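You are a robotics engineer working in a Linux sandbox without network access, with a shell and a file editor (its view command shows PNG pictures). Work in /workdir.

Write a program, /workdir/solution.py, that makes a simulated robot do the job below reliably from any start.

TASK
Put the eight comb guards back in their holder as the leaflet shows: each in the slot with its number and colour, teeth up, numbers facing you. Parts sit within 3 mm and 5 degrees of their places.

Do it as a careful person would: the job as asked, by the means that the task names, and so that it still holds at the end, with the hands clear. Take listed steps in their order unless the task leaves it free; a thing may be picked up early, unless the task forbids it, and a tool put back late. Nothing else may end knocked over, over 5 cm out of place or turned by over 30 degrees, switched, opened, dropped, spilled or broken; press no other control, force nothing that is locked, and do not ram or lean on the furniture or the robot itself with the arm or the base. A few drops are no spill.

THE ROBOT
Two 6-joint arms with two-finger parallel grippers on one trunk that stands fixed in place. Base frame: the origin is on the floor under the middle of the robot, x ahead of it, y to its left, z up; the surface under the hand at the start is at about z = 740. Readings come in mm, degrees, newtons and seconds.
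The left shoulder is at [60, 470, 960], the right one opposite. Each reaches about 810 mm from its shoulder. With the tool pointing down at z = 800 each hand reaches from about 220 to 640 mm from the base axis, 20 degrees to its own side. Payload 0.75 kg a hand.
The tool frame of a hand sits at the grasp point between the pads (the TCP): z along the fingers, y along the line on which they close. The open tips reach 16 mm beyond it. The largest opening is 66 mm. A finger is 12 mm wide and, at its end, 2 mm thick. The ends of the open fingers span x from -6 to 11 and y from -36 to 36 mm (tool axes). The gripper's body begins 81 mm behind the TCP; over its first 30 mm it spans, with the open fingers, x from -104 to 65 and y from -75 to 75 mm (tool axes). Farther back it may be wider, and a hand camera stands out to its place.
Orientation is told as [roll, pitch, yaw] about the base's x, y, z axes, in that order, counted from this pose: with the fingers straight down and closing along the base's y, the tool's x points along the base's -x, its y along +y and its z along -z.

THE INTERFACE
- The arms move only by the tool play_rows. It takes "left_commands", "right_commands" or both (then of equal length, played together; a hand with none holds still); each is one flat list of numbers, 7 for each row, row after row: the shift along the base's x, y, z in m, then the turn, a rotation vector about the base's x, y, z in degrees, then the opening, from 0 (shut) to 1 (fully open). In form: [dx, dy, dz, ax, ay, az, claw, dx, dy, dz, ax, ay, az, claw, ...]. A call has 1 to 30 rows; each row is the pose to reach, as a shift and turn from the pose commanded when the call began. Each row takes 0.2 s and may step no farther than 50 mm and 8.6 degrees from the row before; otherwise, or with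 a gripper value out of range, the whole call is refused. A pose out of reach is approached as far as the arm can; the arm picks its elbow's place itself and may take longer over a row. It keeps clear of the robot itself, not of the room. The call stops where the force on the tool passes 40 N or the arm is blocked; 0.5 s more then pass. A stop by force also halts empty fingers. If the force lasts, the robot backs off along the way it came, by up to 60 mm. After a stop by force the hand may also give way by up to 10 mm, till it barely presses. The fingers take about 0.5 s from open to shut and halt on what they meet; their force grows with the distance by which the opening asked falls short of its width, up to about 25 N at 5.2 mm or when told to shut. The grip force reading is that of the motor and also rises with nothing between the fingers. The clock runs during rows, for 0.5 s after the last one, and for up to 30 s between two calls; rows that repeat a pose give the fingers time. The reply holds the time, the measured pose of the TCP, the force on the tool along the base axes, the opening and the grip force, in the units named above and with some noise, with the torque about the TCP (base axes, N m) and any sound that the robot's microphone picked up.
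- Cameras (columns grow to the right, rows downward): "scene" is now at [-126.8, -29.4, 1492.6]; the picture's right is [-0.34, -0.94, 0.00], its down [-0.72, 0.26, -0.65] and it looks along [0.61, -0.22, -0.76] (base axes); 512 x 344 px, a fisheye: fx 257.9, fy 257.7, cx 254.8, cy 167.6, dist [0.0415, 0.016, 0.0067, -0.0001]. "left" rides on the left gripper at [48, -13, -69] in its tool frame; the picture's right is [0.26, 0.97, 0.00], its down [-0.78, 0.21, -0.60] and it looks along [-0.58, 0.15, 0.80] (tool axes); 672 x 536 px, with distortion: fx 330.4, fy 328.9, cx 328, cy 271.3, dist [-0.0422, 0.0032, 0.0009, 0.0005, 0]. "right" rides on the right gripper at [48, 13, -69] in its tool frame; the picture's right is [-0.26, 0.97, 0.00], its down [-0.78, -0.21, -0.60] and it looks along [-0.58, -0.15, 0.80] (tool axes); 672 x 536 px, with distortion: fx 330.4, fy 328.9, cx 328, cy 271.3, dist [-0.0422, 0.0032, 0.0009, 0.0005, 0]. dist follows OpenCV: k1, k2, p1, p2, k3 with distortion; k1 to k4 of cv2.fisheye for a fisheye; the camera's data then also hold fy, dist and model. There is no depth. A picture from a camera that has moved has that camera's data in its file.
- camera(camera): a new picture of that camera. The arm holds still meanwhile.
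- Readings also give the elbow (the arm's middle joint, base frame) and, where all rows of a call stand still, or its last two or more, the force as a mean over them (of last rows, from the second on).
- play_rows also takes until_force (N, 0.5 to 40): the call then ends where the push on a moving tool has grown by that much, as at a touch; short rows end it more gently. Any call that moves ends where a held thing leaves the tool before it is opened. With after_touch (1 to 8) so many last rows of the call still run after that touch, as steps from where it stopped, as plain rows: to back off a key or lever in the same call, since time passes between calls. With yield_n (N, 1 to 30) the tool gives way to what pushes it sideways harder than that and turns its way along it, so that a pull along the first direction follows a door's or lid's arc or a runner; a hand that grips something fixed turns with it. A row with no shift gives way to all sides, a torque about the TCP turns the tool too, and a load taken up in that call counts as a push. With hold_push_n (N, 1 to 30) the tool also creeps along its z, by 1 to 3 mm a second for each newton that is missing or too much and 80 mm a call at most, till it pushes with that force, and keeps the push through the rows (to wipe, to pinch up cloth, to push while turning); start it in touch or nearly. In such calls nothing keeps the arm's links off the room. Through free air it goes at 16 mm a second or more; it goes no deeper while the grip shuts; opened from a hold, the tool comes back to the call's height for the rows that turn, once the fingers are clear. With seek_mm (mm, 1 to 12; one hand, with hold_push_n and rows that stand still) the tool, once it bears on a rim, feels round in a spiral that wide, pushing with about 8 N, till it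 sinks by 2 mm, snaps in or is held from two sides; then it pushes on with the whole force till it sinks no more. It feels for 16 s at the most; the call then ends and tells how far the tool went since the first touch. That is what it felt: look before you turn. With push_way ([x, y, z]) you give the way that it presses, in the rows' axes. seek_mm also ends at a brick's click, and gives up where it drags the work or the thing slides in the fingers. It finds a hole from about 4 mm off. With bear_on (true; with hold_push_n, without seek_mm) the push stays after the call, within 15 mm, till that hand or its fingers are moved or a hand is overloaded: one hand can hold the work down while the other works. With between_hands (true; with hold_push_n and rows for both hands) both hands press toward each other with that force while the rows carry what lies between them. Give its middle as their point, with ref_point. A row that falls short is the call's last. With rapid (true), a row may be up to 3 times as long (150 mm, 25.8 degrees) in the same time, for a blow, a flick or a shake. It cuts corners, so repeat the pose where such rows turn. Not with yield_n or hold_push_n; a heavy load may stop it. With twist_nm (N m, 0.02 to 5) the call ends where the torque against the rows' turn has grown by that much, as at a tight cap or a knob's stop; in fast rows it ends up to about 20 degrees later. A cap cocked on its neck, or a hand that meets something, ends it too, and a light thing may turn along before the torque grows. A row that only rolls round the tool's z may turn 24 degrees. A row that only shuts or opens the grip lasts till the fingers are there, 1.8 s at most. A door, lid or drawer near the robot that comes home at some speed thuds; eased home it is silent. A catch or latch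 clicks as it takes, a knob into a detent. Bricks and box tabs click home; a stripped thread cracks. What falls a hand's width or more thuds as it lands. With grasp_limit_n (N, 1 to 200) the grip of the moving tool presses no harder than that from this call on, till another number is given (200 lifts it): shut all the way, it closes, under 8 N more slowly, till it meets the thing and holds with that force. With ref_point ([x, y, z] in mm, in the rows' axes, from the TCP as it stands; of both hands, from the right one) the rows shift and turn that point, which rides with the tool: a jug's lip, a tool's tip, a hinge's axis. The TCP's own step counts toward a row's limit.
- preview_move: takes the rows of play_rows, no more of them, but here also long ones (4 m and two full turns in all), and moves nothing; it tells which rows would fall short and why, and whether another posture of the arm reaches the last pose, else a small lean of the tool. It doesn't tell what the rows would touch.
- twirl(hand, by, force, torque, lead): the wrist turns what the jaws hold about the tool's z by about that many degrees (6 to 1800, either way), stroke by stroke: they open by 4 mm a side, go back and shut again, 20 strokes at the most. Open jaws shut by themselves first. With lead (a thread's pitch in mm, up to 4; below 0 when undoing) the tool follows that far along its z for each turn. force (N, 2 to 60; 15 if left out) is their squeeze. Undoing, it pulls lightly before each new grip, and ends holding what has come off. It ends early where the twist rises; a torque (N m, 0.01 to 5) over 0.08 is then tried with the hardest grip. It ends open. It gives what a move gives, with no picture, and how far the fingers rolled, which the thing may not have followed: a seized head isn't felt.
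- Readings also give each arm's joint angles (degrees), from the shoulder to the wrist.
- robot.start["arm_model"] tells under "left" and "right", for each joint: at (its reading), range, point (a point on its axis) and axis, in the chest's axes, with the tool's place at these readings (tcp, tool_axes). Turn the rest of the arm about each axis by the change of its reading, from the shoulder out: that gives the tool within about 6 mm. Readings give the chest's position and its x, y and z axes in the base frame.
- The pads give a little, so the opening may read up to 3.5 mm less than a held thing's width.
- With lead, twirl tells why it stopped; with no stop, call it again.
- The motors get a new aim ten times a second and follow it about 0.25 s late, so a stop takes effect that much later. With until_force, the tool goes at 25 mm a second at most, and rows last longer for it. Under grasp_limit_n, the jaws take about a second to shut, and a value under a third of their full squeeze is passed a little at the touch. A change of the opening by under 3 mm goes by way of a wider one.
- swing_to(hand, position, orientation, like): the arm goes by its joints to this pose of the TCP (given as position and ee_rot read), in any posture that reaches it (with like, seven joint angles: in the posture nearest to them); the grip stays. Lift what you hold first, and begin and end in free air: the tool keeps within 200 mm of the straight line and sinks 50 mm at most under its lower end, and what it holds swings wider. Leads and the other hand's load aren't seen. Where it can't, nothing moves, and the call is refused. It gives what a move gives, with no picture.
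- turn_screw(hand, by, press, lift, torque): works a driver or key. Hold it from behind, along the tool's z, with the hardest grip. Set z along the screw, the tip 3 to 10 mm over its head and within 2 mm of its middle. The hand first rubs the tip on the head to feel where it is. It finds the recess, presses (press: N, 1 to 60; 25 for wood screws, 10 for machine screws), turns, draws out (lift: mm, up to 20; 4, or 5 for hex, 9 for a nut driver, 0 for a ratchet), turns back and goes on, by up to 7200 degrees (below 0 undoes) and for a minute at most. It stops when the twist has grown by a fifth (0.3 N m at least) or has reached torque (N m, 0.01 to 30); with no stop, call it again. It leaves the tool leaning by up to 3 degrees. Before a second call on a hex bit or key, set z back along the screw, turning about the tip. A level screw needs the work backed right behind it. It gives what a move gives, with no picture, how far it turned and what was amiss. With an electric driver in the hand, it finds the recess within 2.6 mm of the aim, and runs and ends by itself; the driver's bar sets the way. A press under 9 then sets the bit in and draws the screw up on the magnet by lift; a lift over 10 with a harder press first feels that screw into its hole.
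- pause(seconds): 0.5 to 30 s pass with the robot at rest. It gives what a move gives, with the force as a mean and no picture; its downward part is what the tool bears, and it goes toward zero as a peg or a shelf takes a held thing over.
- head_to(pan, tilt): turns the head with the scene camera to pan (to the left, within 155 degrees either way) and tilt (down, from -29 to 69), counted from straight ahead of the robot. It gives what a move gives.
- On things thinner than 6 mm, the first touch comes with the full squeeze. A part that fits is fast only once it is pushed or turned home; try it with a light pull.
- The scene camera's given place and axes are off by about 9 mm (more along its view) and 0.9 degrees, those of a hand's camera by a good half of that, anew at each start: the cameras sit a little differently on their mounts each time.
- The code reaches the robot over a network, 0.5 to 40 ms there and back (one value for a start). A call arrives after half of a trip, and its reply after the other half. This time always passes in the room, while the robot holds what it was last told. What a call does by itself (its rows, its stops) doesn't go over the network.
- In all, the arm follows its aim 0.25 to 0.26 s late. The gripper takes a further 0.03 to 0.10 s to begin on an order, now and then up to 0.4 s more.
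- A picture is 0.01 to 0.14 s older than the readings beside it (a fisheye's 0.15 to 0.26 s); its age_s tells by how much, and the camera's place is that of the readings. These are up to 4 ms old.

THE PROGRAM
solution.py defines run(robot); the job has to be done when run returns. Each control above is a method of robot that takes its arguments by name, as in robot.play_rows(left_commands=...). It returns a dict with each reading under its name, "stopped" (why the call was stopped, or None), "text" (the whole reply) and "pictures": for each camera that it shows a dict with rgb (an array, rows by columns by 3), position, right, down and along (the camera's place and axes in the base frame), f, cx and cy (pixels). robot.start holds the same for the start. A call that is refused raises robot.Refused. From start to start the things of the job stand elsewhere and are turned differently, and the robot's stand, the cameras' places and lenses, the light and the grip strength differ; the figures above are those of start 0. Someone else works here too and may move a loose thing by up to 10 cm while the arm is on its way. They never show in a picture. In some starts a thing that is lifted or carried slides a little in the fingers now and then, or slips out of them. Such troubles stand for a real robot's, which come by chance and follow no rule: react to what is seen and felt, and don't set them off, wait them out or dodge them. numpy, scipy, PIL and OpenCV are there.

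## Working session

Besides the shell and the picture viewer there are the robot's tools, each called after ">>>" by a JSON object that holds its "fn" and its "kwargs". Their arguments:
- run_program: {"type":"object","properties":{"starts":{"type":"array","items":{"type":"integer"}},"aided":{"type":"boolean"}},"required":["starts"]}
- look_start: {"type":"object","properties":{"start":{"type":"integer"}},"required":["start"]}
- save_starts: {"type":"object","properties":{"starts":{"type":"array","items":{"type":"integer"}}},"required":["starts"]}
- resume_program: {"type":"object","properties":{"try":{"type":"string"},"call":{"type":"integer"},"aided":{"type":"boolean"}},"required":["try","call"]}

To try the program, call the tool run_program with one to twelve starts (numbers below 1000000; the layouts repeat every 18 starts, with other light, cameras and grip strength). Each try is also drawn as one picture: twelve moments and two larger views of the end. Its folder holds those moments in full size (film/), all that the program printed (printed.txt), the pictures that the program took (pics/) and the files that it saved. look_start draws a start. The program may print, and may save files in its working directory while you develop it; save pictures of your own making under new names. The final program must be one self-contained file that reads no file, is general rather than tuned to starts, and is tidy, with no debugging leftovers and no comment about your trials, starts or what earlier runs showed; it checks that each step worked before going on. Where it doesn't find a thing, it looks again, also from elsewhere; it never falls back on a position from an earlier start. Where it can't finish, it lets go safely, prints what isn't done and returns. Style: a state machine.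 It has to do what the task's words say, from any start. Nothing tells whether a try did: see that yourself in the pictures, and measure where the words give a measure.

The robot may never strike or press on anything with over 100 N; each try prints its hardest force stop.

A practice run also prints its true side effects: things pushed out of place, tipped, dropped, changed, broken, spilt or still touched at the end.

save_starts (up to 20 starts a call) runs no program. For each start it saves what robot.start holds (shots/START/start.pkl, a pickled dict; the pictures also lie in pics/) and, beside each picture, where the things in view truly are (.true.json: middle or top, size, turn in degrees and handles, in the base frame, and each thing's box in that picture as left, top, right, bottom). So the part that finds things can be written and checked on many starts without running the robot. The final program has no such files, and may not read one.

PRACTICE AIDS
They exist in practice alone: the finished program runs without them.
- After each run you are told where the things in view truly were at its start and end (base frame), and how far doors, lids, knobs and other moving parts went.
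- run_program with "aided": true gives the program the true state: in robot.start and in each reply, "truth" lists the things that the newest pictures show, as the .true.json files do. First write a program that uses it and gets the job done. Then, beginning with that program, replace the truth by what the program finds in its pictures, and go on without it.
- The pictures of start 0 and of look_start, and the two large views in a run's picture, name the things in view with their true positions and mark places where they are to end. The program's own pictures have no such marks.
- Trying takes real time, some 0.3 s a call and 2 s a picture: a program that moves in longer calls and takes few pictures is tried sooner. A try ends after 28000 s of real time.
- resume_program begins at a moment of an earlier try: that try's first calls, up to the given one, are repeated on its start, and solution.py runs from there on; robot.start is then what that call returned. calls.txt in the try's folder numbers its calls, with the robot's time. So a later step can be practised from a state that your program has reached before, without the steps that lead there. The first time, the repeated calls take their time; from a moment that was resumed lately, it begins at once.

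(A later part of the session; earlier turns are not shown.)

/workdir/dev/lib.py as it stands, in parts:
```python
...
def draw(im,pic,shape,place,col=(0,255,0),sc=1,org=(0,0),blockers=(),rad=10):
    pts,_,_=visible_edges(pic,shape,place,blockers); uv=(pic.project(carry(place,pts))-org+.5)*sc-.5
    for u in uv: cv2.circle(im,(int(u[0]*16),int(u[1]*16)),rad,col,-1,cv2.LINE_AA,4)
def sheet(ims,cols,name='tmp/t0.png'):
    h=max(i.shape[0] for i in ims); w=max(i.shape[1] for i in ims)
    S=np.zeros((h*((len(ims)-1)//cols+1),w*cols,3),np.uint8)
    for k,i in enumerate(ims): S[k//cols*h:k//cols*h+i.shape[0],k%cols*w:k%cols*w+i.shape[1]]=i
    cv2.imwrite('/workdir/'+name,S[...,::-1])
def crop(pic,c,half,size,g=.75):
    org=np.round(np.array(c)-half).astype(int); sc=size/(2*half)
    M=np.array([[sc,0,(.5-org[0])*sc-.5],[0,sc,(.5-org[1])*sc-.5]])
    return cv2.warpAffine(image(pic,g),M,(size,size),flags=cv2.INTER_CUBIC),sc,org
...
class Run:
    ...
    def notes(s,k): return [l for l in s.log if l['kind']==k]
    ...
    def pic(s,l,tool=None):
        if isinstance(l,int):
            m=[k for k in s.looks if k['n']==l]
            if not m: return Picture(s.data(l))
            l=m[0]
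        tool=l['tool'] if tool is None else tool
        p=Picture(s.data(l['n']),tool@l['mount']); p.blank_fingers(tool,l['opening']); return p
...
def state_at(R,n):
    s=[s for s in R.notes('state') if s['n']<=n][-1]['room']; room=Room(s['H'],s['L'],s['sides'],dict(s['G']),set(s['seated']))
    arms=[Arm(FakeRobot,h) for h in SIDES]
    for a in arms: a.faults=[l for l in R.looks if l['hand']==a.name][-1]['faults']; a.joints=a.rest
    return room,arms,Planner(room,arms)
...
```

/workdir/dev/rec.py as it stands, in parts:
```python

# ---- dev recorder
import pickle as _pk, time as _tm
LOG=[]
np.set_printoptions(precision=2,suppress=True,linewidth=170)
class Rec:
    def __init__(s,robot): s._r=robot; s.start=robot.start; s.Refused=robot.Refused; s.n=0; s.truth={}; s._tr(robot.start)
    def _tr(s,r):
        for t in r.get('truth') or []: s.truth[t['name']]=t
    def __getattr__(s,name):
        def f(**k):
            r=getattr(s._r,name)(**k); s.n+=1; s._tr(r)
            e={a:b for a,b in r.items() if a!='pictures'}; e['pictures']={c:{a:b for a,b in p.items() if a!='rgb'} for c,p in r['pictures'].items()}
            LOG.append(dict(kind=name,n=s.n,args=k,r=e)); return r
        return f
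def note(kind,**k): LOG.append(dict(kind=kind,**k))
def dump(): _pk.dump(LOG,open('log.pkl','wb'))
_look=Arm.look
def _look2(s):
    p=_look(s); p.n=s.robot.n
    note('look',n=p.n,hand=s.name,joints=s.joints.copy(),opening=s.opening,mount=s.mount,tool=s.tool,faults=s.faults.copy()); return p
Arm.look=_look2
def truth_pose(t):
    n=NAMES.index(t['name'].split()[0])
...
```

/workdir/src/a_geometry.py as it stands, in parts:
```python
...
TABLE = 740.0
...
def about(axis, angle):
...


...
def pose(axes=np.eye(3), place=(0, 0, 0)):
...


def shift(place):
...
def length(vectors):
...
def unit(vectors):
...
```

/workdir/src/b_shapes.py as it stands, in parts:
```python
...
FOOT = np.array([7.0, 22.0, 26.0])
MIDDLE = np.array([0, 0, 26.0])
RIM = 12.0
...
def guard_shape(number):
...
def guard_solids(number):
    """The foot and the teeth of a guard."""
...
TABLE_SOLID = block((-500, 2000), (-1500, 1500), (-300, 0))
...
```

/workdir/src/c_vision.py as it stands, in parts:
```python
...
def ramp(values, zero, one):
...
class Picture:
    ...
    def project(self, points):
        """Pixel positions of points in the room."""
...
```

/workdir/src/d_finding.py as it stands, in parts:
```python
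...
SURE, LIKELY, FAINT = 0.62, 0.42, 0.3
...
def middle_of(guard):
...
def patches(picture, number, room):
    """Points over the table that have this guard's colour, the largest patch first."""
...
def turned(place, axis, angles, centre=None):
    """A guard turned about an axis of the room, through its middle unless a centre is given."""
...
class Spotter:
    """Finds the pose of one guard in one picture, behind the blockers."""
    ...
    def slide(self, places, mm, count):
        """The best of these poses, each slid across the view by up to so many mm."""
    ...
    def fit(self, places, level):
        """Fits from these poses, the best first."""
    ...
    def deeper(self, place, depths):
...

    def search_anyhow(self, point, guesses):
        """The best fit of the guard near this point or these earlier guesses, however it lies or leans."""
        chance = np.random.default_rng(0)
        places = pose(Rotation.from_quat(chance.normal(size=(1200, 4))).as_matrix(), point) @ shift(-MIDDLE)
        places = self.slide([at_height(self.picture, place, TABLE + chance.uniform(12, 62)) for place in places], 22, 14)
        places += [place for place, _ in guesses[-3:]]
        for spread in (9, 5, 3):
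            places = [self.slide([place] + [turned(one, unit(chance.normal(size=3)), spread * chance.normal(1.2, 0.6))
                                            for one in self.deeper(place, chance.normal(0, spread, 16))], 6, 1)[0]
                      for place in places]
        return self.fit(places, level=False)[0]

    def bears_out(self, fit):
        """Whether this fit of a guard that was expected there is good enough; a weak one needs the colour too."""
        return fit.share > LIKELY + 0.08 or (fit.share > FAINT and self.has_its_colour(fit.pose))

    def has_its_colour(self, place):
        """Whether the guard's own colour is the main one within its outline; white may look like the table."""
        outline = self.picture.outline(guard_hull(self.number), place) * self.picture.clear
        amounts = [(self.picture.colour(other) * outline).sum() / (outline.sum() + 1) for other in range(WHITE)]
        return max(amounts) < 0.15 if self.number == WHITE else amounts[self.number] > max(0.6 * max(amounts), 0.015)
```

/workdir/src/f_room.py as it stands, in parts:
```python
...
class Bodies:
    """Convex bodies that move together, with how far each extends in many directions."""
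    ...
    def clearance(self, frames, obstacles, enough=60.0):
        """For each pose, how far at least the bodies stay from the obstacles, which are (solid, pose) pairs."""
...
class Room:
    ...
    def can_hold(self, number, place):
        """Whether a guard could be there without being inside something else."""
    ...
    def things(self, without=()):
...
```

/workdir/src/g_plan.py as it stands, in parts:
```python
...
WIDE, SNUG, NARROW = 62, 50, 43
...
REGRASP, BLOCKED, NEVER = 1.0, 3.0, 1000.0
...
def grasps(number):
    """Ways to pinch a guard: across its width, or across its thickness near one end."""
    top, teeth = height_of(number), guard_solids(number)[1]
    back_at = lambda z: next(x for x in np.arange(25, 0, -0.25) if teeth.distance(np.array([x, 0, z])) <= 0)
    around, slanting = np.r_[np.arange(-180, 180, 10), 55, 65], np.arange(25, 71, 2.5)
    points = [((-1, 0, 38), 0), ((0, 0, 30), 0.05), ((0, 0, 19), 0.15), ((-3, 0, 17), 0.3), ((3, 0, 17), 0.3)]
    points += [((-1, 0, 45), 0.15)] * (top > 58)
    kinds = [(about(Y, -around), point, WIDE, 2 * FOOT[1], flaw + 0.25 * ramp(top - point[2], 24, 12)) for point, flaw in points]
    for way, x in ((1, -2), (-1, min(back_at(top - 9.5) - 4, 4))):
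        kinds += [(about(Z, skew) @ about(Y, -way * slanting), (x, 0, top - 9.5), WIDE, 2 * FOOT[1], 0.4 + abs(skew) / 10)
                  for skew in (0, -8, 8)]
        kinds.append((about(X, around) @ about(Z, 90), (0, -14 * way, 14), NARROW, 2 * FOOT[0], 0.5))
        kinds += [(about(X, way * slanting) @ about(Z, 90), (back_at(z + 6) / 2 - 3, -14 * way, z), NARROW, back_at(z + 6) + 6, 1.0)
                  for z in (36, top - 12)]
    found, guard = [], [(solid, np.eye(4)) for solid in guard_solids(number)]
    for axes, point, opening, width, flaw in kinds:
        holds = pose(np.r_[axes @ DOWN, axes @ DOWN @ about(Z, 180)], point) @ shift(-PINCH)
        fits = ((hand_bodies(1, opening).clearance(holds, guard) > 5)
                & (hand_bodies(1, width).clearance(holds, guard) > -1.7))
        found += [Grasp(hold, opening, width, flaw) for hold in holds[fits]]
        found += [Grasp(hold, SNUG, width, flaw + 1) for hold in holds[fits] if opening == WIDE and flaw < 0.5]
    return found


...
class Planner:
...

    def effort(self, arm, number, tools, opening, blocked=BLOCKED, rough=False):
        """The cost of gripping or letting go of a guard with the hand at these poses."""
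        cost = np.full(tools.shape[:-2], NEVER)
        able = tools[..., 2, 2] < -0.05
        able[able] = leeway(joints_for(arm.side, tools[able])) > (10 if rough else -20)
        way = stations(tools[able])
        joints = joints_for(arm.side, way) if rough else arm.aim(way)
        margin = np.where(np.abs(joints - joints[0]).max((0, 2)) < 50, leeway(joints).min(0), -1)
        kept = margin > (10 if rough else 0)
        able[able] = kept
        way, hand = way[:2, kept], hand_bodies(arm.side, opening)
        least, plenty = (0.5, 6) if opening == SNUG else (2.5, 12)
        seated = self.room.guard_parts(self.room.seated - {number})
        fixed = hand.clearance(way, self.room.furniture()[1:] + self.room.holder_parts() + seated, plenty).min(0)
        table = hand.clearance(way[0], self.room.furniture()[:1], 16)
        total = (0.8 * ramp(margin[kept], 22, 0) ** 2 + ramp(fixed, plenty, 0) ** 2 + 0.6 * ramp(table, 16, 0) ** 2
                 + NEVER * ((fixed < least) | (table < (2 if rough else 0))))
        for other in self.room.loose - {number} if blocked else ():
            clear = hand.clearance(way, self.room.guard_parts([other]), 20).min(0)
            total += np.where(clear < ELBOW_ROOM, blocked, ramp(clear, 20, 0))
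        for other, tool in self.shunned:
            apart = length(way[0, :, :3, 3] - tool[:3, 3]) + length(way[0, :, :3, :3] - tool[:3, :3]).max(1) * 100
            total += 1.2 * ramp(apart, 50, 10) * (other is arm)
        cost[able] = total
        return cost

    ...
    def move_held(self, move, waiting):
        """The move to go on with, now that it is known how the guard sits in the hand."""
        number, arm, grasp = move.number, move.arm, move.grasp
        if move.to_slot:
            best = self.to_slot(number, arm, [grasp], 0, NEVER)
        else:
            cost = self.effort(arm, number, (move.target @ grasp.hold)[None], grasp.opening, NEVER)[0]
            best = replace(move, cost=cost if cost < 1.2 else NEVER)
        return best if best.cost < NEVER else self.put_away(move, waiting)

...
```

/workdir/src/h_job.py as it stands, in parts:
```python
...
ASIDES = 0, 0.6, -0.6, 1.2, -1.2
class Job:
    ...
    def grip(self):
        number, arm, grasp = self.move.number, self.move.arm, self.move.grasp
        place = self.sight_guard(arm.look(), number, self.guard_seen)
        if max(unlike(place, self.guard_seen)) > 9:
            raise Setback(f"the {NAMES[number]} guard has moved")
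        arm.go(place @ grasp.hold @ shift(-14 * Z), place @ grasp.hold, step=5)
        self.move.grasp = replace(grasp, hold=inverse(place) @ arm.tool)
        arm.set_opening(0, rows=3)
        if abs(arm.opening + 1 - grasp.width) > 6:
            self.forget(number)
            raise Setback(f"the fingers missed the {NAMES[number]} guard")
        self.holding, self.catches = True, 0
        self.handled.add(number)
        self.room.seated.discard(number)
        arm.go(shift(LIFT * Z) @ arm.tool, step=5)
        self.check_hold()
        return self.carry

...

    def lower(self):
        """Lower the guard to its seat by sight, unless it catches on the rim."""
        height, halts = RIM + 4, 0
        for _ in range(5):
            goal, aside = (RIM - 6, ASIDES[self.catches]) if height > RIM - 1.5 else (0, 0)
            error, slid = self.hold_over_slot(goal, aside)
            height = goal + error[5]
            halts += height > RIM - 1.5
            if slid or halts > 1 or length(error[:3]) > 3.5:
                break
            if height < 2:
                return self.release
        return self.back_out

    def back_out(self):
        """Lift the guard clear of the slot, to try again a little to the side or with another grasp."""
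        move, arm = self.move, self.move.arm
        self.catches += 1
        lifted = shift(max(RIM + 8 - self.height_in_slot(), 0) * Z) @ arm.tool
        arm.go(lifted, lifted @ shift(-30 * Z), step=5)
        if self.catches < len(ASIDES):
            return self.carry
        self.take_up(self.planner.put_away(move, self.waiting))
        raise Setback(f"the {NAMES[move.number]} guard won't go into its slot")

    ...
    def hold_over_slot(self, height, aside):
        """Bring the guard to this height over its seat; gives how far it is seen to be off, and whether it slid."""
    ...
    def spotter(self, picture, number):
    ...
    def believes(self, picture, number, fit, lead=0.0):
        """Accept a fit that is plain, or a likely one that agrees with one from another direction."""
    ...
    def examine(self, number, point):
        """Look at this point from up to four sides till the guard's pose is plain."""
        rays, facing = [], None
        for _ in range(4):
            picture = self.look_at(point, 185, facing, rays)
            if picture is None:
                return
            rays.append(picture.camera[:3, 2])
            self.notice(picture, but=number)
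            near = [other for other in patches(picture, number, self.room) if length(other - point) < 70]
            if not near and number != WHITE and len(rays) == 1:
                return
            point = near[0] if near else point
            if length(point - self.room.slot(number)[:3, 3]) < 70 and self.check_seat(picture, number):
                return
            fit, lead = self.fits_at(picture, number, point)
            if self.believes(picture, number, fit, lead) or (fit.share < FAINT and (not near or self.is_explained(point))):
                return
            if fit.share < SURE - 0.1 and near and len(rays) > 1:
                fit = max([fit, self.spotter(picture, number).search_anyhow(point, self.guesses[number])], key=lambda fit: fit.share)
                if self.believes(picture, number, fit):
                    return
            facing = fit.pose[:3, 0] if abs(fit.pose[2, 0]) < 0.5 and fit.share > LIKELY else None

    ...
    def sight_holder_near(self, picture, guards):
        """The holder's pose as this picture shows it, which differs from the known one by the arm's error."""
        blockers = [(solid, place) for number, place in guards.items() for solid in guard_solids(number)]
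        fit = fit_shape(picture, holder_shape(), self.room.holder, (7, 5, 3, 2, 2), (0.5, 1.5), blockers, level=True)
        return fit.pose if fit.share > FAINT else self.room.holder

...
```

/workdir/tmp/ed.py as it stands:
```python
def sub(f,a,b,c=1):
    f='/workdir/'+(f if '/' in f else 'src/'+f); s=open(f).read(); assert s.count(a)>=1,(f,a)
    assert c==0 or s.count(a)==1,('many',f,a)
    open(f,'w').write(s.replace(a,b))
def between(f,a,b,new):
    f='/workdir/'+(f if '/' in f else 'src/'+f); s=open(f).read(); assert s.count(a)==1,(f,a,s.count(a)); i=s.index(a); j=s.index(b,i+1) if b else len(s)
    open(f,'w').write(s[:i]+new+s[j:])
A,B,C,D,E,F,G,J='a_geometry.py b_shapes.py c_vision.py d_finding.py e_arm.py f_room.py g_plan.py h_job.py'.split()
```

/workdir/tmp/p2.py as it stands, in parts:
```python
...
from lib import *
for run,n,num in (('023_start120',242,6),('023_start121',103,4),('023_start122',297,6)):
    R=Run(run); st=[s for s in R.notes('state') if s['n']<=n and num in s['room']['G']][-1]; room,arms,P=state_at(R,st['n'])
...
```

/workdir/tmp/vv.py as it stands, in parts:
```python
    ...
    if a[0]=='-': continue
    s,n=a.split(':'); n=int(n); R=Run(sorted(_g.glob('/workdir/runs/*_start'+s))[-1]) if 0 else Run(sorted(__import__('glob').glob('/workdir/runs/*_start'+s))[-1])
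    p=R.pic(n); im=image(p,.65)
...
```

```bash
cd /workdir; ls runs | tail -3; python tmp/t.py 024_start124 479 500 | grep -v -E 'holder|track'; python tmp/t.py 024_start126 340 392 | grep -v -E ' holder |overview ->'; python tmp/q.py 024_start126 386 390
```

```text
024_start127
024_start128
024_start129
480 !! carry Setback('the held thing left the tool')
480   forget green
482 recover -> overview 0s 
486 overview -> search 0s 
492    fits_at 492 green 0.70 lead 0.08 196.9 23.3 743.3 up 1.0 0.0 0.0 3.0s
492   found green
492 search -> choose 3s 
492   forget green
492 == choose overview None  0s
497 overview -> search 0s 
499    fits_at 499 green 0.70 lead 0.24 195.0 23.6 743.6 up 1.0 0.0 -0.0 2.9s
499   found green
499 search -> choose 3s 
499   forget green
499 == choose overview None  0s
340 !! DROP yellow 505.8 123.5 823.5
342 !! carry Setback('the held thing left the tool')
342   forget yellow
344 recover -> overview 0s 
351    track 351 yellow 0.21/268 -0.2 -6.5 -0.1 1.5 -0.2 1.6 0.4s
351    track 351 yellow 0.17/282 -2.6 3.2 1.7 -0.7 0.3 -0.7 0.0s
351   forget yellow
351   seat yellow False
351    fits_at 351 yellow 0.27 lead 0.05 470.3 126.4 747.1 up -1.0 -0.0 0.0 2.5s
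353    fits_at 353 yellow 0.38 lead 0.09 470.3 126.9 749.8 up -1.0 -0.0 0.0 2.1s
355    track 355 yellow 0.23/129 1.3 -32.0 0.6 1.4 -1.6 -17.3 0.3s
355    track 355 yellow 0.13/170 2.9 4.8 -0.0 5.3 -4.9 1.8 0.0s
355   forget yellow
355   seat yellow False
355    fits_at 355 yellow 0.35 lead 0.13 469.6 125.7 748.9 up -1.0 -0.0 0.0 2.2s
355    anyhow 355 yellow 0.71 469.7 127.3 751.7 -1.0 0.0 0.2 13s
358    track 358 yellow 0.09/321 -1.0 0.6 -0.7 -13.3 3.3 0.8 0.4s
358    track 358 yellow 0.08/275 -0.4 -0.0 1.0 0.1 0.1 -0.4 0.0s
358   forget yellow
358   seat yellow False
358    fits_at 358 yellow 0.27 lead 0.00 465.5 121.1 742.4 up -1.0 0.0 -0.0 2.3s
358    anyhow 358 yellow 0.70 471.9 127.0 750.4 -1.0 -0.0 0.2 13s
358   found yellow
358 search -> choose 36s 
358 == choose approach teal left W-30@38o o62 >(310,240) [1.4] * 5s
363    track 363 teal 0.64/321 -0.3 0.1 0.5 -1.2 0.3 -1.2 0.1s
363    track 363 teal 0.30/273 0.0 -0.1 0.2 -0.1 -0.1 -0.3 0.1s
364 approach -> grip 0s 
365    track 365 teal 0.63/263 -0.2 0.0 -0.1 -0.4 -0.0 -0.1 0.1s
365    track 365 teal 0.22/235 0.0 -0.3 -0.2 0.8 0.0 -1.0 0.0s
369    track 369 teal 0.41/193 0.9 -1.4 -0.2 1.8 -2.1 -0.2 1.1s
369 grip -> carry 1s open 40.3
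372    track 372 teal 0.54/246 -1.0 1.1 -0.3 -0.4 -0.5 0.0 1.1s
372 carry -> set_down 1s teal left W-31@43o o62 >(310,240) [0.0]
374    track 374 teal 0.53/241 0.1 -0.2 0.0 0.1 0.0 0.0 1.2s
376 set_down -> release 1s dz -3.7
379    track 379 teal 0.67/316 0.3 -0.3 -0.2 -0.0 -0.0 -3.9 0.1s
379    track 379 teal 0.34/274 -0.1 0.1 -0.2 -0.0 -0.1 0.0 0.1s
379 release -> overview 0s 
383 == choose approach yellow left W90@17u o62 >(390,223lie) [3.6]  4s
386    track 386 yellow 0.59/335 0.3 0.1 0.4 0.1 -0.7 -0.5 0.1s
386    track 386 yellow 0.44/382 0.0 3.8 0.6 3.0 -0.1 -0.7 0.1s
387 approach -> grip 0s 
388    track 388 yellow 0.38/352 0.2 1.6 -0.1 -0.6 0.0 -1.2 0.6s
388    track 388 yellow 0.23/375 -0.6 -1.4 -1.6 1.2 0.2 -0.8 0.1s
389 !! grip Setback("the left arm didn't get there: stopped in row 8 (left hand): the force on the tool passed its limit at 4
386 camera {'camera': 'left'}
387 left 9 last [ 12.65  -2.   -51.24   0.46  -0.03  -0.07  62.  ] pos [457.  123.4 759.7] q [ 44.3  44.2  82.4 -12.   44.2  55.5] w 62.3 F [-3.8  2.9 -0.9] 
388 camera {'camera': 'left'}
389 left 8 last [  4.    -0.36 -20.65  -0.04   1.5   -0.19  62.  ] pos [461.9 118.3 758.3] q [ 43.9  45.6  79.8 -10.2  45.5  52.4] w 63.0 F [0.5 0.8 3.3] stopped in row 8 (left hand): the force on the tool passed its limit at 40 N (the readings are from after the stop); the commanded pose is now the measured one
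390 left 3 last [ 0.  0.  0.  0.  0.  0. 66.] pos [461.9 118.5 758.4] q [ 43.9  45.6  79.8 -10.2  45.5  52.4] w 65.7 F [ 1.7 -0.5  2.2] 
```

```bash
cd /workdir; export OMP_NUM_THREADS=1 OPENBLAS_NUM_THREADS=1; python tmp/vv.py 124:492 126:358 126:386 126:388 126:403 126:457
```

```text
(no output)
```

View /workdir/tmp/t0.png

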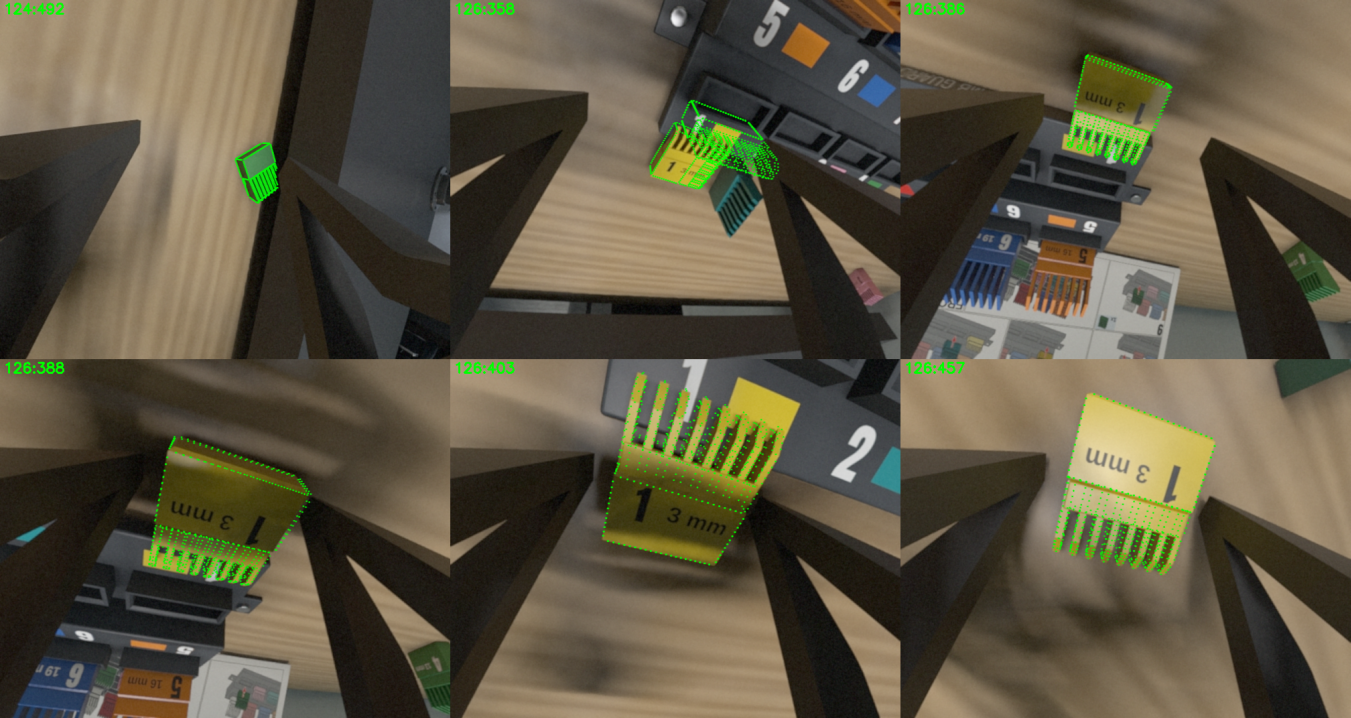

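```bash
cd /workdir; python tmp/t.py 024_start125 173 347 | grep -E 'anyhow|found|==|!!|search ->|seat.*True' | cut -c1-105; python tmp/t.py 024_start126 505 535 | grep -E 'over |->|track' | cut -c1-90
```

```text
173 !! DROP red 545.2 21.0 862.3
175 !! carry Setback('the held thing left the tool')
193    anyhow 193 red 0.70 592.0 27.4 755.5 0.7 0.6 -0.3 12s
198    anyhow 198 red 0.82 543.3 -18.9 783.2 0.1 0.9 0.4 13s
203    anyhow 203 red 0.81 574.2 -24.9 751.6 -0.5 0.8 -0.1 11s
205    anyhow 205 red 0.51 566.4 -28.2 769.4 0.5 0.8 0.3 12s
231    anyhow 231 red 0.50 590.7 73.3 734.4 -0.5 -0.8 -0.4 11s
235    anyhow 235 red 0.76 547.5 -18.6 772.9 0.2 0.9 0.3 10s
249    anyhow 249 red 0.68 588.2 -35.0 758.1 0.6 0.6 -0.5 11s
257    anyhow 257 red 0.66 584.6 -34.2 754.0 -0.6 -0.8 -0.0 10s
280 search -> overview 150s 
288    anyhow 288 red 0.71 582.1 -33.8 750.5 -0.4 -0.3 -0.9 11s
290    anyhow 290 red 0.62 543.9 -18.1 783.1 0.1 0.9 0.4 12s
292    anyhow 292 red 0.50 519.3 9.6 739.5 0.4 -0.7 -0.6 15s
309    anyhow 309 red 0.72 543.2 -17.7 783.3 0.1 0.9 0.4 13s
309   found red
309 search -> choose 68s 
309 == choose approach red right T-25@52o o43 >(360,-240) [2.8]  1s
320 !! carry Setback("the right arm didn't get there: stopped in row 11 (right hand): the held thing left
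330   found white
334    anyhow 334 red 0.59 496.4 -109.6 734.3 0.6 0.0 0.8 20s
336    anyhow 336 red 0.60 514.3 -126.3 752.4 1.0 0.0 0.2 18s
338    anyhow 338 red 0.68 515.0 -125.8 752.8 1.0 0.0 0.3 16s
338   found red
338 search -> choose 73s 
338 == choose approach red right W-53@54u o50 >(360,-240) [4.1]  2s
508    track 508 teal 0.51/358 -0.9 -0.0 2.0 0.2 0.1 0.1 1.9s
508 carry -> line_up 2s teal left W39@38u o62 >SLOT [0.2]
510    track 510 teal 0.53/358 -0.1 -0.4 -0.1 0.1 -0.0 -0.0 1.9s
510   over (16.0, 0) -0.0 -0.4 -0.0 0.1 0.2 -1.8 False q 51.7 67.9
510 line_up -> lower 2s 
512    track 512 teal 0.53/308 0.0 0.6 0.0 -0.2 0.0 -0.0 1.9s
512   over (6.0, 0) -0.2 0.6 0.0 -0.0 0.4 0.8 False q 52.5 67.7
514    track 514 teal 0.53/303 -0.0 -0.1 -0.0 -0.0 0.0 0.0 1.9s
514   over (0, 0) -0.1 -0.6 -0.4 1.2 -0.7 5.2 False q 52.7 68.1
516    track 516 teal 0.53/303 0.0 0.1 0.0 0.0 0.0 0.0 2.0s
516   over (0, 0) -0.1 -0.4 -0.1 1.4 -0.7 5.1 False q 52.9 67.7
518    track 518 teal 0.48/303 -0.0 -0.0 0.0 0.0 -0.0 -0.0 1.7s
518   over (0, 0) -0.1 -0.6 -0.3 1.5 -0.7 5.0 False q 52.8 68.0
520    track 520 teal 0.51/304 -0.0 0.2 -0.0 -0.0 -0.0 0.0 1.5s
520   over (0, 0) 0.0 -0.4 -0.2 1.4 -0.8 5.1 False q 52.9 67.7
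520 lower -> back_out 9s 
521 back_out -> carry 0s 
523    track 523 teal 0.51/358 0.0 -0.2 0.1 0.1 -0.0 -0.0 1.5s
523 carry -> line_up 2s teal left W39@38u o62 >SLOT [0.2]
525    track 525 teal 0.49/358 -0.1 -0.5 -0.1 0.1 -0.0 0.0 1.6s
525   over (16.0, 0.6) 0.1 -0.2 -0.2 -1.1 0.7 -1.4 False q 51.6 68.0
527    track 527 teal 0.48/358 0.0 0.0 0.1 -0.0 0.0 0.0 1.4s
527   over (16.0, 0.6) 0.3 0.1 0.1 -0.6 1.4 -1.0 False q 51.7 67.6
527 line_up -> lower 3s 
529    track 529 teal 0.57/304 0.0 0.7 -0.1 -0.2 0.0 0.0 0.1s
529   over (6.0, 0.6) -0.1 0.6 0.1 0.0 -0.4 -0.3 False q 52.9 67.3
531    track 531 teal 0.48/304 -0.0 -0.2 0.0 0.1 -0.0 0.0 1.4s
531   over (0, 0) -0.1 -0.5 -0.0 1.4 -0.9 5.3 False q 52.9 67.7
533    track 533 teal 0.52/305 -0.0 0.1 0.0 0.0 0.0 -0.0 1.5s
533   over (0, 0) -0.0 -0.2 -0.4 1.0 -0.9 5.2 False q 52.8 67.8
535    track 535 teal 0.49/305 0.0 0.0 0.0 0.0 0.0 0.0 1.8s
535   over (0, 0) 0.0 -0.4 -0.1 1.4 -0.9 5.1 False q 52.9 67.7
```

```bash
cd /workdir; export OMP_NUM_THREADS=1 OPENBLAS_NUM_THREADS=1; python tmp/vv.py -n 125:193 125:198 125:203 125:247 126:$(grep -m4 ' over ' <(python tmp/t.py 024_start126 505 535) | tail -1 | awk '{print $1}') 128:524
```

```text
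(no output)
```

View /workdir/tmp/t0.png

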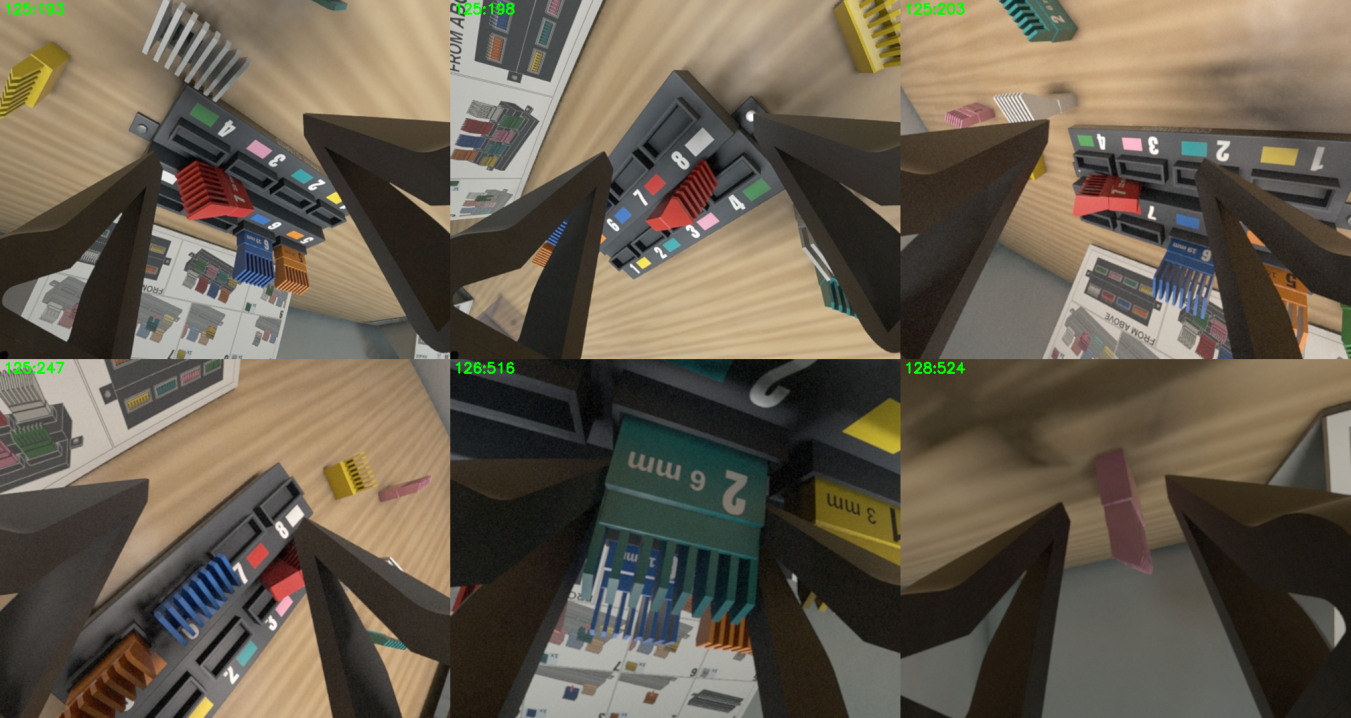

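```bash
cd /workdir; export OMP_NUM_THREADS=1 OPENBLAS_NUM_THREADS=1; cat > tmp/vc.py <<'E'
"""vc.py START:CALL ... close crops around the last fit, with and without the overlay"""
import sys; sys.path.insert(0,'dev')
from lib import *
ims=[]
for a in sys.argv[1:]:
    s,n=a.split(':'); n=int(n); R=Run(sorted(glob.glob('/workdir/runs/*_start'+s))[-1]); p=R.pic(n)
    f=max([f for f in R.notes('fit') if f['n']==n],key=lambda f:f['share']); c=p.project(middle_of(f['pose'])[None])[0]
    half=int(48*330/length(middle_of(f['pose'])-p.camera[:3,3]))
    im,sc,org=crop(p,c,half,400,.6); draw(im,p,guard_shape(f['what']),f['pose'],sc=sc,org=org,rad=14)
    cv2.putText(im,'%s %.2f'%(a,f['share']),(5,20),0,.6,(0,255,0),2); ims.append(im)
sheet(ims,3,'tmp/t1.png')
E
python tmp/vc.py 126:503 126:508 126:516 126:592 128:524 126:675 2>&1 | tail -1; python tmp/t.py 024_start126 494 507 | grep track;  python tmp/t.py 024_start126 586 601 | grep -E 'track|->'
```

```text
KeyError: 'camera'
498    track 498 teal 0.54/400 0.7 0.1 0.5 0.7 0.6 -4.5 0.6s
498    track 498 teal 0.32/415 -0.1 0.1 -0.3 0.3 -0.1 1.4 0.1s
500    track 500 teal 0.54/406 0.3 0.0 0.1 0.2 0.0 -0.0 0.8s
500    track 500 teal 0.24/426 0.1 0.1 -1.3 0.5 0.0 0.4 0.1s
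504    track 504 teal 0.54/354 0.0 -0.8 -0.6 -0.0 -3.0 -0.4 1.9s
588    track 588 teal 0.46/361 0.0 -0.5 0.1 0.1 -0.0 0.0 2.0s
588 recover -> carry 2s 
590    track 590 teal 0.54/360 -0.1 -0.2 -0.0 -0.0 -0.0 -0.0 2.0s
590 carry -> set_down 2s teal left W40@38u o62 >(360,240) [0.0]
592    track 592 teal 0.52/360 0.0 0.0 0.0 -0.0 0.0 0.0 1.9s
594 set_down -> release 2s dz -4.0
597    track 597 teal 0.62/401 -0.4 -0.1 -0.0 -0.4 0.2 -4.1 0.1s
597    track 597 teal 0.34/415 0.0 0.0 0.3 1.1 -0.0 0.1 0.1s
597 release -> overview 0s 
```

```bash
cd /workdir; export OMP_NUM_THREADS=1 OPENBLAS_NUM_THREADS=1; python tmp/vc.py 126:500 126:508 126:516 126:592 128:524 126:675 2>&1 | tail -1; python tmp/t.py 024_start126 509 520 | grep holder; python tmp/t.py 024_start126 602 632 | grep -E 'over |holder';  python tmp/q.py 024_start126 511 519 | grep -v camera | cut -c1-170
```

```text
510    holder 510 0.27/380 0.1 -0.1 0.1 -0.1 -0.0 -0.6
512    holder 512 0.20/384 -0.1 -0.2 -0.1 -0.5 -0.1 -0.4
514    holder 514 0.21/384 -0.0 -0.1 -0.1 -0.1 -0.2 -0.6
516    holder 516 0.19/381 -0.0 -0.1 0.1 0.1 -0.2 -0.7
518    holder 518 0.17/372 -0.0 -0.1 -0.0 0.1 -0.2 -0.7
520    holder 520 0.20/368 -0.0 -0.1 0.1 0.2 -0.2 -0.7
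617    holder 617 0.30/263 0.0 0.0 0.2 0.3 -0.2 -0.8
617   over (16.0, 0) 0.5 -0.7 0.4 0.4 1.3 -1.6 False q 52.8 74.6
619    holder 619 0.20/297 0.1 0.0 0.1 0.1 -0.2 -0.6
619   over (6.0, 0) 0.3 -0.0 -0.3 0.6 -0.3 1.0 False q 53.6 74.2
621    holder 621 0.15/312 0.0 0.1 0.2 0.3 -0.3 -0.7
621   over (0, 0) -0.1 0.0 -0.3 0.7 -0.8 2.2 False q 54.3 74.1
623    holder 623 0.13/315 -0.1 0.0 0.8 0.9 0.3 -0.5
623   over (0, 0) 0.2 -0.1 -0.4 0.7 -0.5 2.1 False q 54.3 74.0
625    holder 625 0.20/312 0.0 0.0 0.0 0.1 -0.3 -0.6
625   over (0, 0) 0.2 -0.5 -0.2 0.7 -0.3 1.8 False q 54.4 74.2
628    holder 628 0.52/558 0.0 0.0 0.1 0.1 -0.0 -0.5
511 left 6 last [ -0.05  -0.14 -10.     0.09   0.45   0.08   0.  ] pos [524.9  60.2 785.1] q [ 49.8  52.5  67.7 -42.8  41.9  80.6] w 42.7 F [-6.1  8.5 -1.6] 
513 left 5 last [ 0.08 -0.04 -6.06 -0.01 -0.57 -0.01  0.  ] pos [525.5  59.1 783.5] q [ 50.   52.7  68.1 -44.7  41.1  82.2] w 42.7 F [-3.1  3.5  1.8] 
515 left 5 last [ 0.03 -0.02  0.01  0.01  0.13  0.01  0.  ] pos [525.8  59.1 783.4] q [ 50.   52.9  67.7 -44.4  41.5  82. ] w 42.7 F [ 6.5 -9.3  3.9] 
517 left 5 last [-0.02  0.01 -0.01 -0.   -0.09 -0.01  0.  ] pos [525.7  59.1 783.3] q [ 50.   52.8  68.  -44.8  41.2  82.3] w 42.7 F [ 4.5 -8.3  2.7] 
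519 left 5 last [-0.01 -0.    0.01  0.02  0.03 -0.05  0.  ] pos [525.8  59.  783.3] q [ 50.1  52.9  67.7 -44.7  41.5  82.1] w 42.7 F [  5.5 -10.    4.4] 
```

View /workdir/tmp/t1.png

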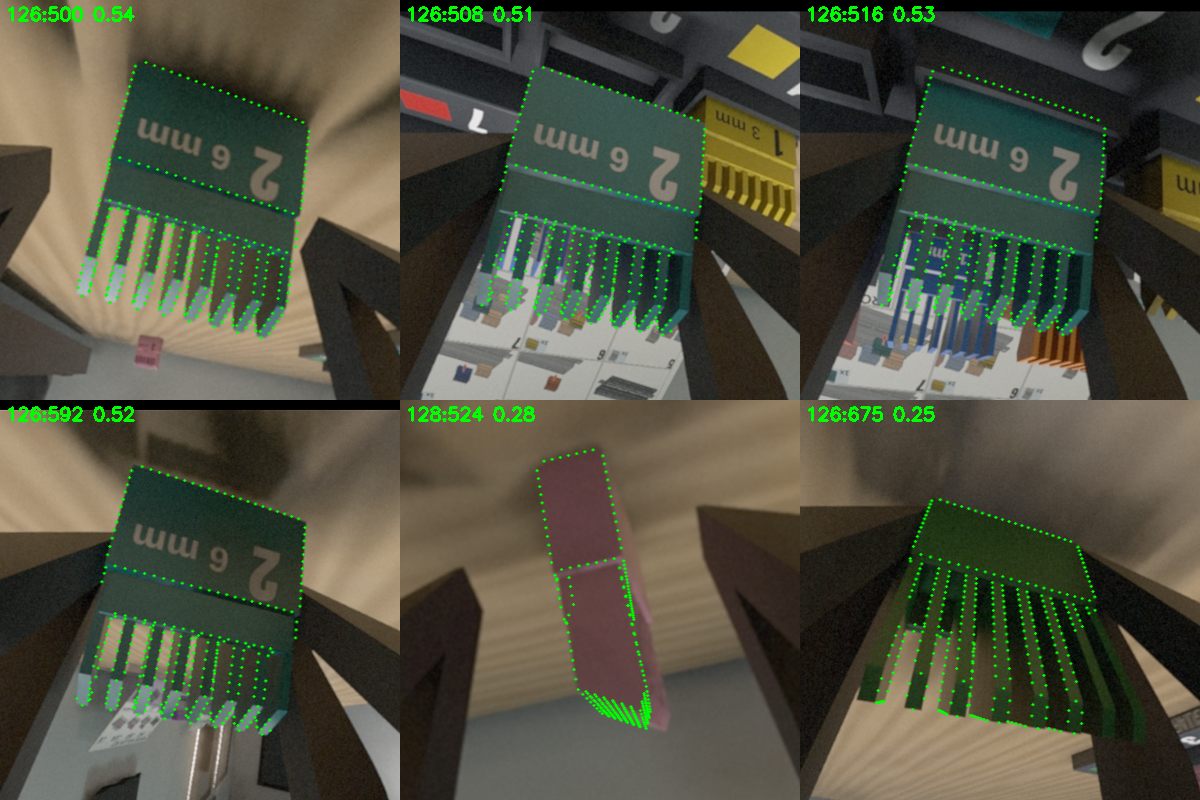

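```bash
cd /workdir; export OMP_NUM_THREADS=1 OPENBLAS_NUM_THREADS=1; python - <<'E'
import sys; sys.path.insert(0,'tmp')
from ed import *
between(G,'    points = [((-1, 0, 38), 0)','    for way, x in','''    points = [(38, -1, 0), (30, 0, 0.05), (19, 0, 0.15)] + [(45, -1, 0.15)] * (top > 58)
    kinds = [(about(Y, -around), (x, 0, z), WIDE, 2 * FOOT[1], flaw + 0.25 * ramp(top - z, 24, 12)) for z, x, flaw in points]
''')
sub(G,'''        kinds.append((about(X, around) @''','''        kinds += [(about(Y, -way * around[around > 20]), (-4.5 * way, 0, z), WIDE, 2 * FOOT[1], 0.3) for z in (14, 23)]
        kinds.append((about(X, around) @''')
sub(G,'def effort(self, arm, number, tools, opening, blocked=BLOCKED, rough=False):','def effort(self, arm, number, tools, opening, blocked=BLOCKED, rough=False, lowest=3.5):')
sub(G,'(table < (2 if rough else 0))','(table < lowest)')
sub(G,'(move.target @ grasp.hold)[None], grasp.opening, NEVER)[0]','(move.target @ grasp.hold)[None], grasp.opening, NEVER, lowest=0)[0]')
sub(J,'place @ grasp.hold, step=5)\n        self.move.grasp','place @ grasp.hold, step=2.5)\n        self.move.grasp')
between(J,'    def lower(self):','    def back_out(','''    def lower(self):
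        """Lower the guard to its seat by sight, unless it catches on the rim."""
        goal, halts = RIM - 6, 0
        for _ in range(4):
            error, slid = self.hold_over_slot(goal, ASIDES[self.catches] * (goal > 0))
            height = goal + error[5]
            halts += height > RIM - 1.5
            if slid or halts > 1 or length(error[:3]) > 3.5:
                return self.back_out
            if height < 2.5:
                break
            if height < RIM - 1.5:
                goal = 0 if goal > 0 else max(goal - height / 2, -4)
        return self.release if height < RIM - 4 else self.back_out

''')
sub(J,'return fit.pose if fit.share > FAINT else self.room.holder','return fit.pose if fit.share > FAINT / 2 else self.room.holder')
between(D,'    def search_anyhow(','    def bears_out','''    def search_anyhow(self, point, guesses):
        """The best fit of the guard near this point or these earlier guesses, however it lies or leans on things."""
        chance, body = np.random.default_rng(0), Bodies(guard_solids(self.number))
        supports = self.blockers + [(TABLE_SOLID, shift(TABLE * Z))]

        def supported(places):
            along = np.array([self.deeper(place, np.arange(-90, 70, 3)) for place in places])
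            touching = body.clearance(along, supports, 0) < -2
            return along[np.arange(len(along)), np.maximum(touching.argmax(1) - 1, 0)]

        places = pose(Rotation.from_quat(chance.normal(size=(1200, 4))).as_matrix(), point) @ shift(-MIDDLE)
        places = list(supported(self.slide(supported(places), 22, 14))) + guesses[-3:]
        for spread in (9, 5, 3):
            places = [self.slide([place] + [turned(one, unit(chance.normal(size=3)), spread * chance.normal(1.2, 0.6))
                                            for one in self.deeper(place, chance.normal(0, spread, 16))], 6, 1)[0]
                      for place in places]
        return max(self.fit(places, level=False),
                   key=lambda fit: fit.share * (fit.seen > 150) * (body.clearance(fit.pose, supports) > -9))

''')
sub(J,'''                fit = max([fit, self.spotter(picture, number).search_anyhow(point, self.guesses[number])], key=lambda fit: fit.share)
                if self.believes(picture, number, fit):
                    return
''','''                leaning = self.spotter(picture, number).search_anyhow(point, [place for place, _ in self.guesses[number]])
                if self.believes(picture, number, leaning, lead=leaning.share - fit.share):
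                    return
''')
E
cat > tmp/a2.py <<'E'
import sys; sys.path.insert(0,'dev')
from lib import *
cases=[('024_start125',n,6) for n in (193,198,203,205,235,249,257,288,290,334,336)]+[('024_start126',355,0),('023_start120',237,6),('024_start129',0,7)][:2]
for run,n,num in cases[int(sys.argv[1])::2]:
    R=Run(run); room,arms,P=state_at(R,n); room.guards.pop(num,None); p=R.pic(n); p.wood=R.notes('fit')[-1]['wood']
    pts=patches(p,num,room); f0=[f for f in R.notes('fit') if f['n']==n and f['what']==num][-1]
    pt=min(pts,key=lambda q:length(q-middle_of(f0['pose']))); t=time.time()
    f=Spotter(p,num,room.things([num])).search_anyhow(pt,[]); print(run[-3:],n,'%.2f/%d'%(f.share,f.seen),middle_of(f.pose),f.pose[2,:3],room.can_hold(num,f.pose),'%.0fs'%(time.time()-t),flush=True)
E
python tmp/a2.py 0 > tmp/o0 2>&1 & python tmp/a2.py 1 > tmp/o1 2>&1; wait; sort tmp/o0 tmp/o1 | cut -c1-200
```

```text
120 237 0.81/367 [467.78  31.98 753.31] [ 0.95  0.31 -0.06] True 20s
125 193 0.75/387 [542.97 -17.78 783.22] [0.14 0.92 0.37] True 20s
125 198 0.83/284 [543.37 -18.95 783.31] [0.14 0.92 0.37] True 21s
125 203 0.58/209 [544.48 -20.15 783.4 ] [0.14 0.91 0.39] True 19s
125 205 0.13/409 [555.24 -34.59 784.49] [-0.71 -0.68  0.18] True 19s
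125 235 0.25/195 [573.   113.31 861.93] [ 0.59  0.6  -0.54] True 28s
125 249 0.54/372 [544.67 -18.25 783.56] [0.14 0.91 0.38] True 22s
125 257 0.10/175 [546.31 -19.29 796.16] [-0.43 -0.86  0.25] True 19s
125 288 0.53/267 [541.72 -17.3  785.79] [0.13 0.93 0.35] True 20s
125 290 0.49/261 [542.02 -16.9  781.  ] [0.11 0.92 0.38] True 20s
125 334 0.52/311 [ 514.11 -127.07  753.2 ] [-0.94  0.01  0.34] True 20s
125 336 0.75/339 [ 514.94 -126.54  752.44] [0.97 0.01 0.26] True 19s
126 355 0.71/296 [469.64 127.48 751.94] [-0.97  0.    0.23] True 19s
```

```bash
cd /workdir; ls; wc -l src/*.py; cat dev/mk.sh; cat tmp/p3.py
```

```text
dev
pics
runs
shots
solution.py
src
start0
tmp
  189 src/a_geometry.py
  177 src/b_shapes.py
  254 src/c_vision.py
  233 src/d_finding.py
  116 src/e_arm.py
  145 src/f_room.py
  247 src/g_plan.py
  567 src/h_job.py
 1928 total
#!/bin/sh
cd /workdir; cat src/*.py dev/rec.py "$@" > solution.py
import sys; sys.path.insert(0,'dev')
from lib import *
rng=np.random.default_rng(int(sys.argv[1])); D=runs('022')
def md(m): return '%s%s:%s>%s[%.1f]'%(NAMES[m.number][0],m.arm.name[0].upper(),gd(m.grasp),'S' if m.to_slot else '(%d,%d%s)'%(*m.target[:2,3],'' if m.target[2,2]>.9 else ' lie'),m.cost)
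for k in range(int(sys.argv[2])):
    R=Run(D[rng.integers(len(D))]); st=[s for s in R.notes('state') if s['name']=='release']; s=st[rng.integers(len(st)-1)]; room,arms,P=state_at(R,s['n'])
    n=[k for k in LEAFLET_ORDER if k in room.loose][0]; r=rng.integers(1,5)
    while 1:
        g=on_table(rng.uniform(240,660),rng.uniform(room.sides[0]+80,480),rng.uniform(0,360))@rests(n)[r]
        if Bodies(guard_solids(n)).clearance(g,room.obstacles([n])[1:])>0 and room.has_room_at(g[:3,3]): break
    room.guards[n]=g; t=time.time(); out=[]
    if len(sys.argv)>3:
        if str(k) not in sys.argv[3:]: continue
        m=P.move_for(n,None); print(NAMES[n],m.cost,m.grasp and md(m),m.grasp and P.in_the_way(m),{NAMES[o]:middle_of(room.guards[o])[:2].round() for o in room.loose},g[:3,2])
        for a in arms:
            c=P.picking(a,n); print([(gd(grasps(n)[i]),float(c[i].round(1))) for i in np.argsort(c)[:6] if c[i]<NEVER])
    while n not in room.seated and len(out)<9:
        m,w=P.next_move(n)
        if m is None: out.append('FAIL gap %.0f'%Bodies(guard_solids(n)).clearance(room.guards[n],room.obstacles([n])[1:])); break
        out.append(('*' if w else '')+md(m)); room.guards[m.number]=m.target
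        if m.to_slot: room.seated.add(n)
    print(r,middle_of(g)[:2].round(),carry(inverse(room.holder),middle_of(g)[None])[0,:2].round(),'%.0fs'%(time.time()-t),' '.join(out).replace(' o62','').replace(' o38',''),flush=True)
```

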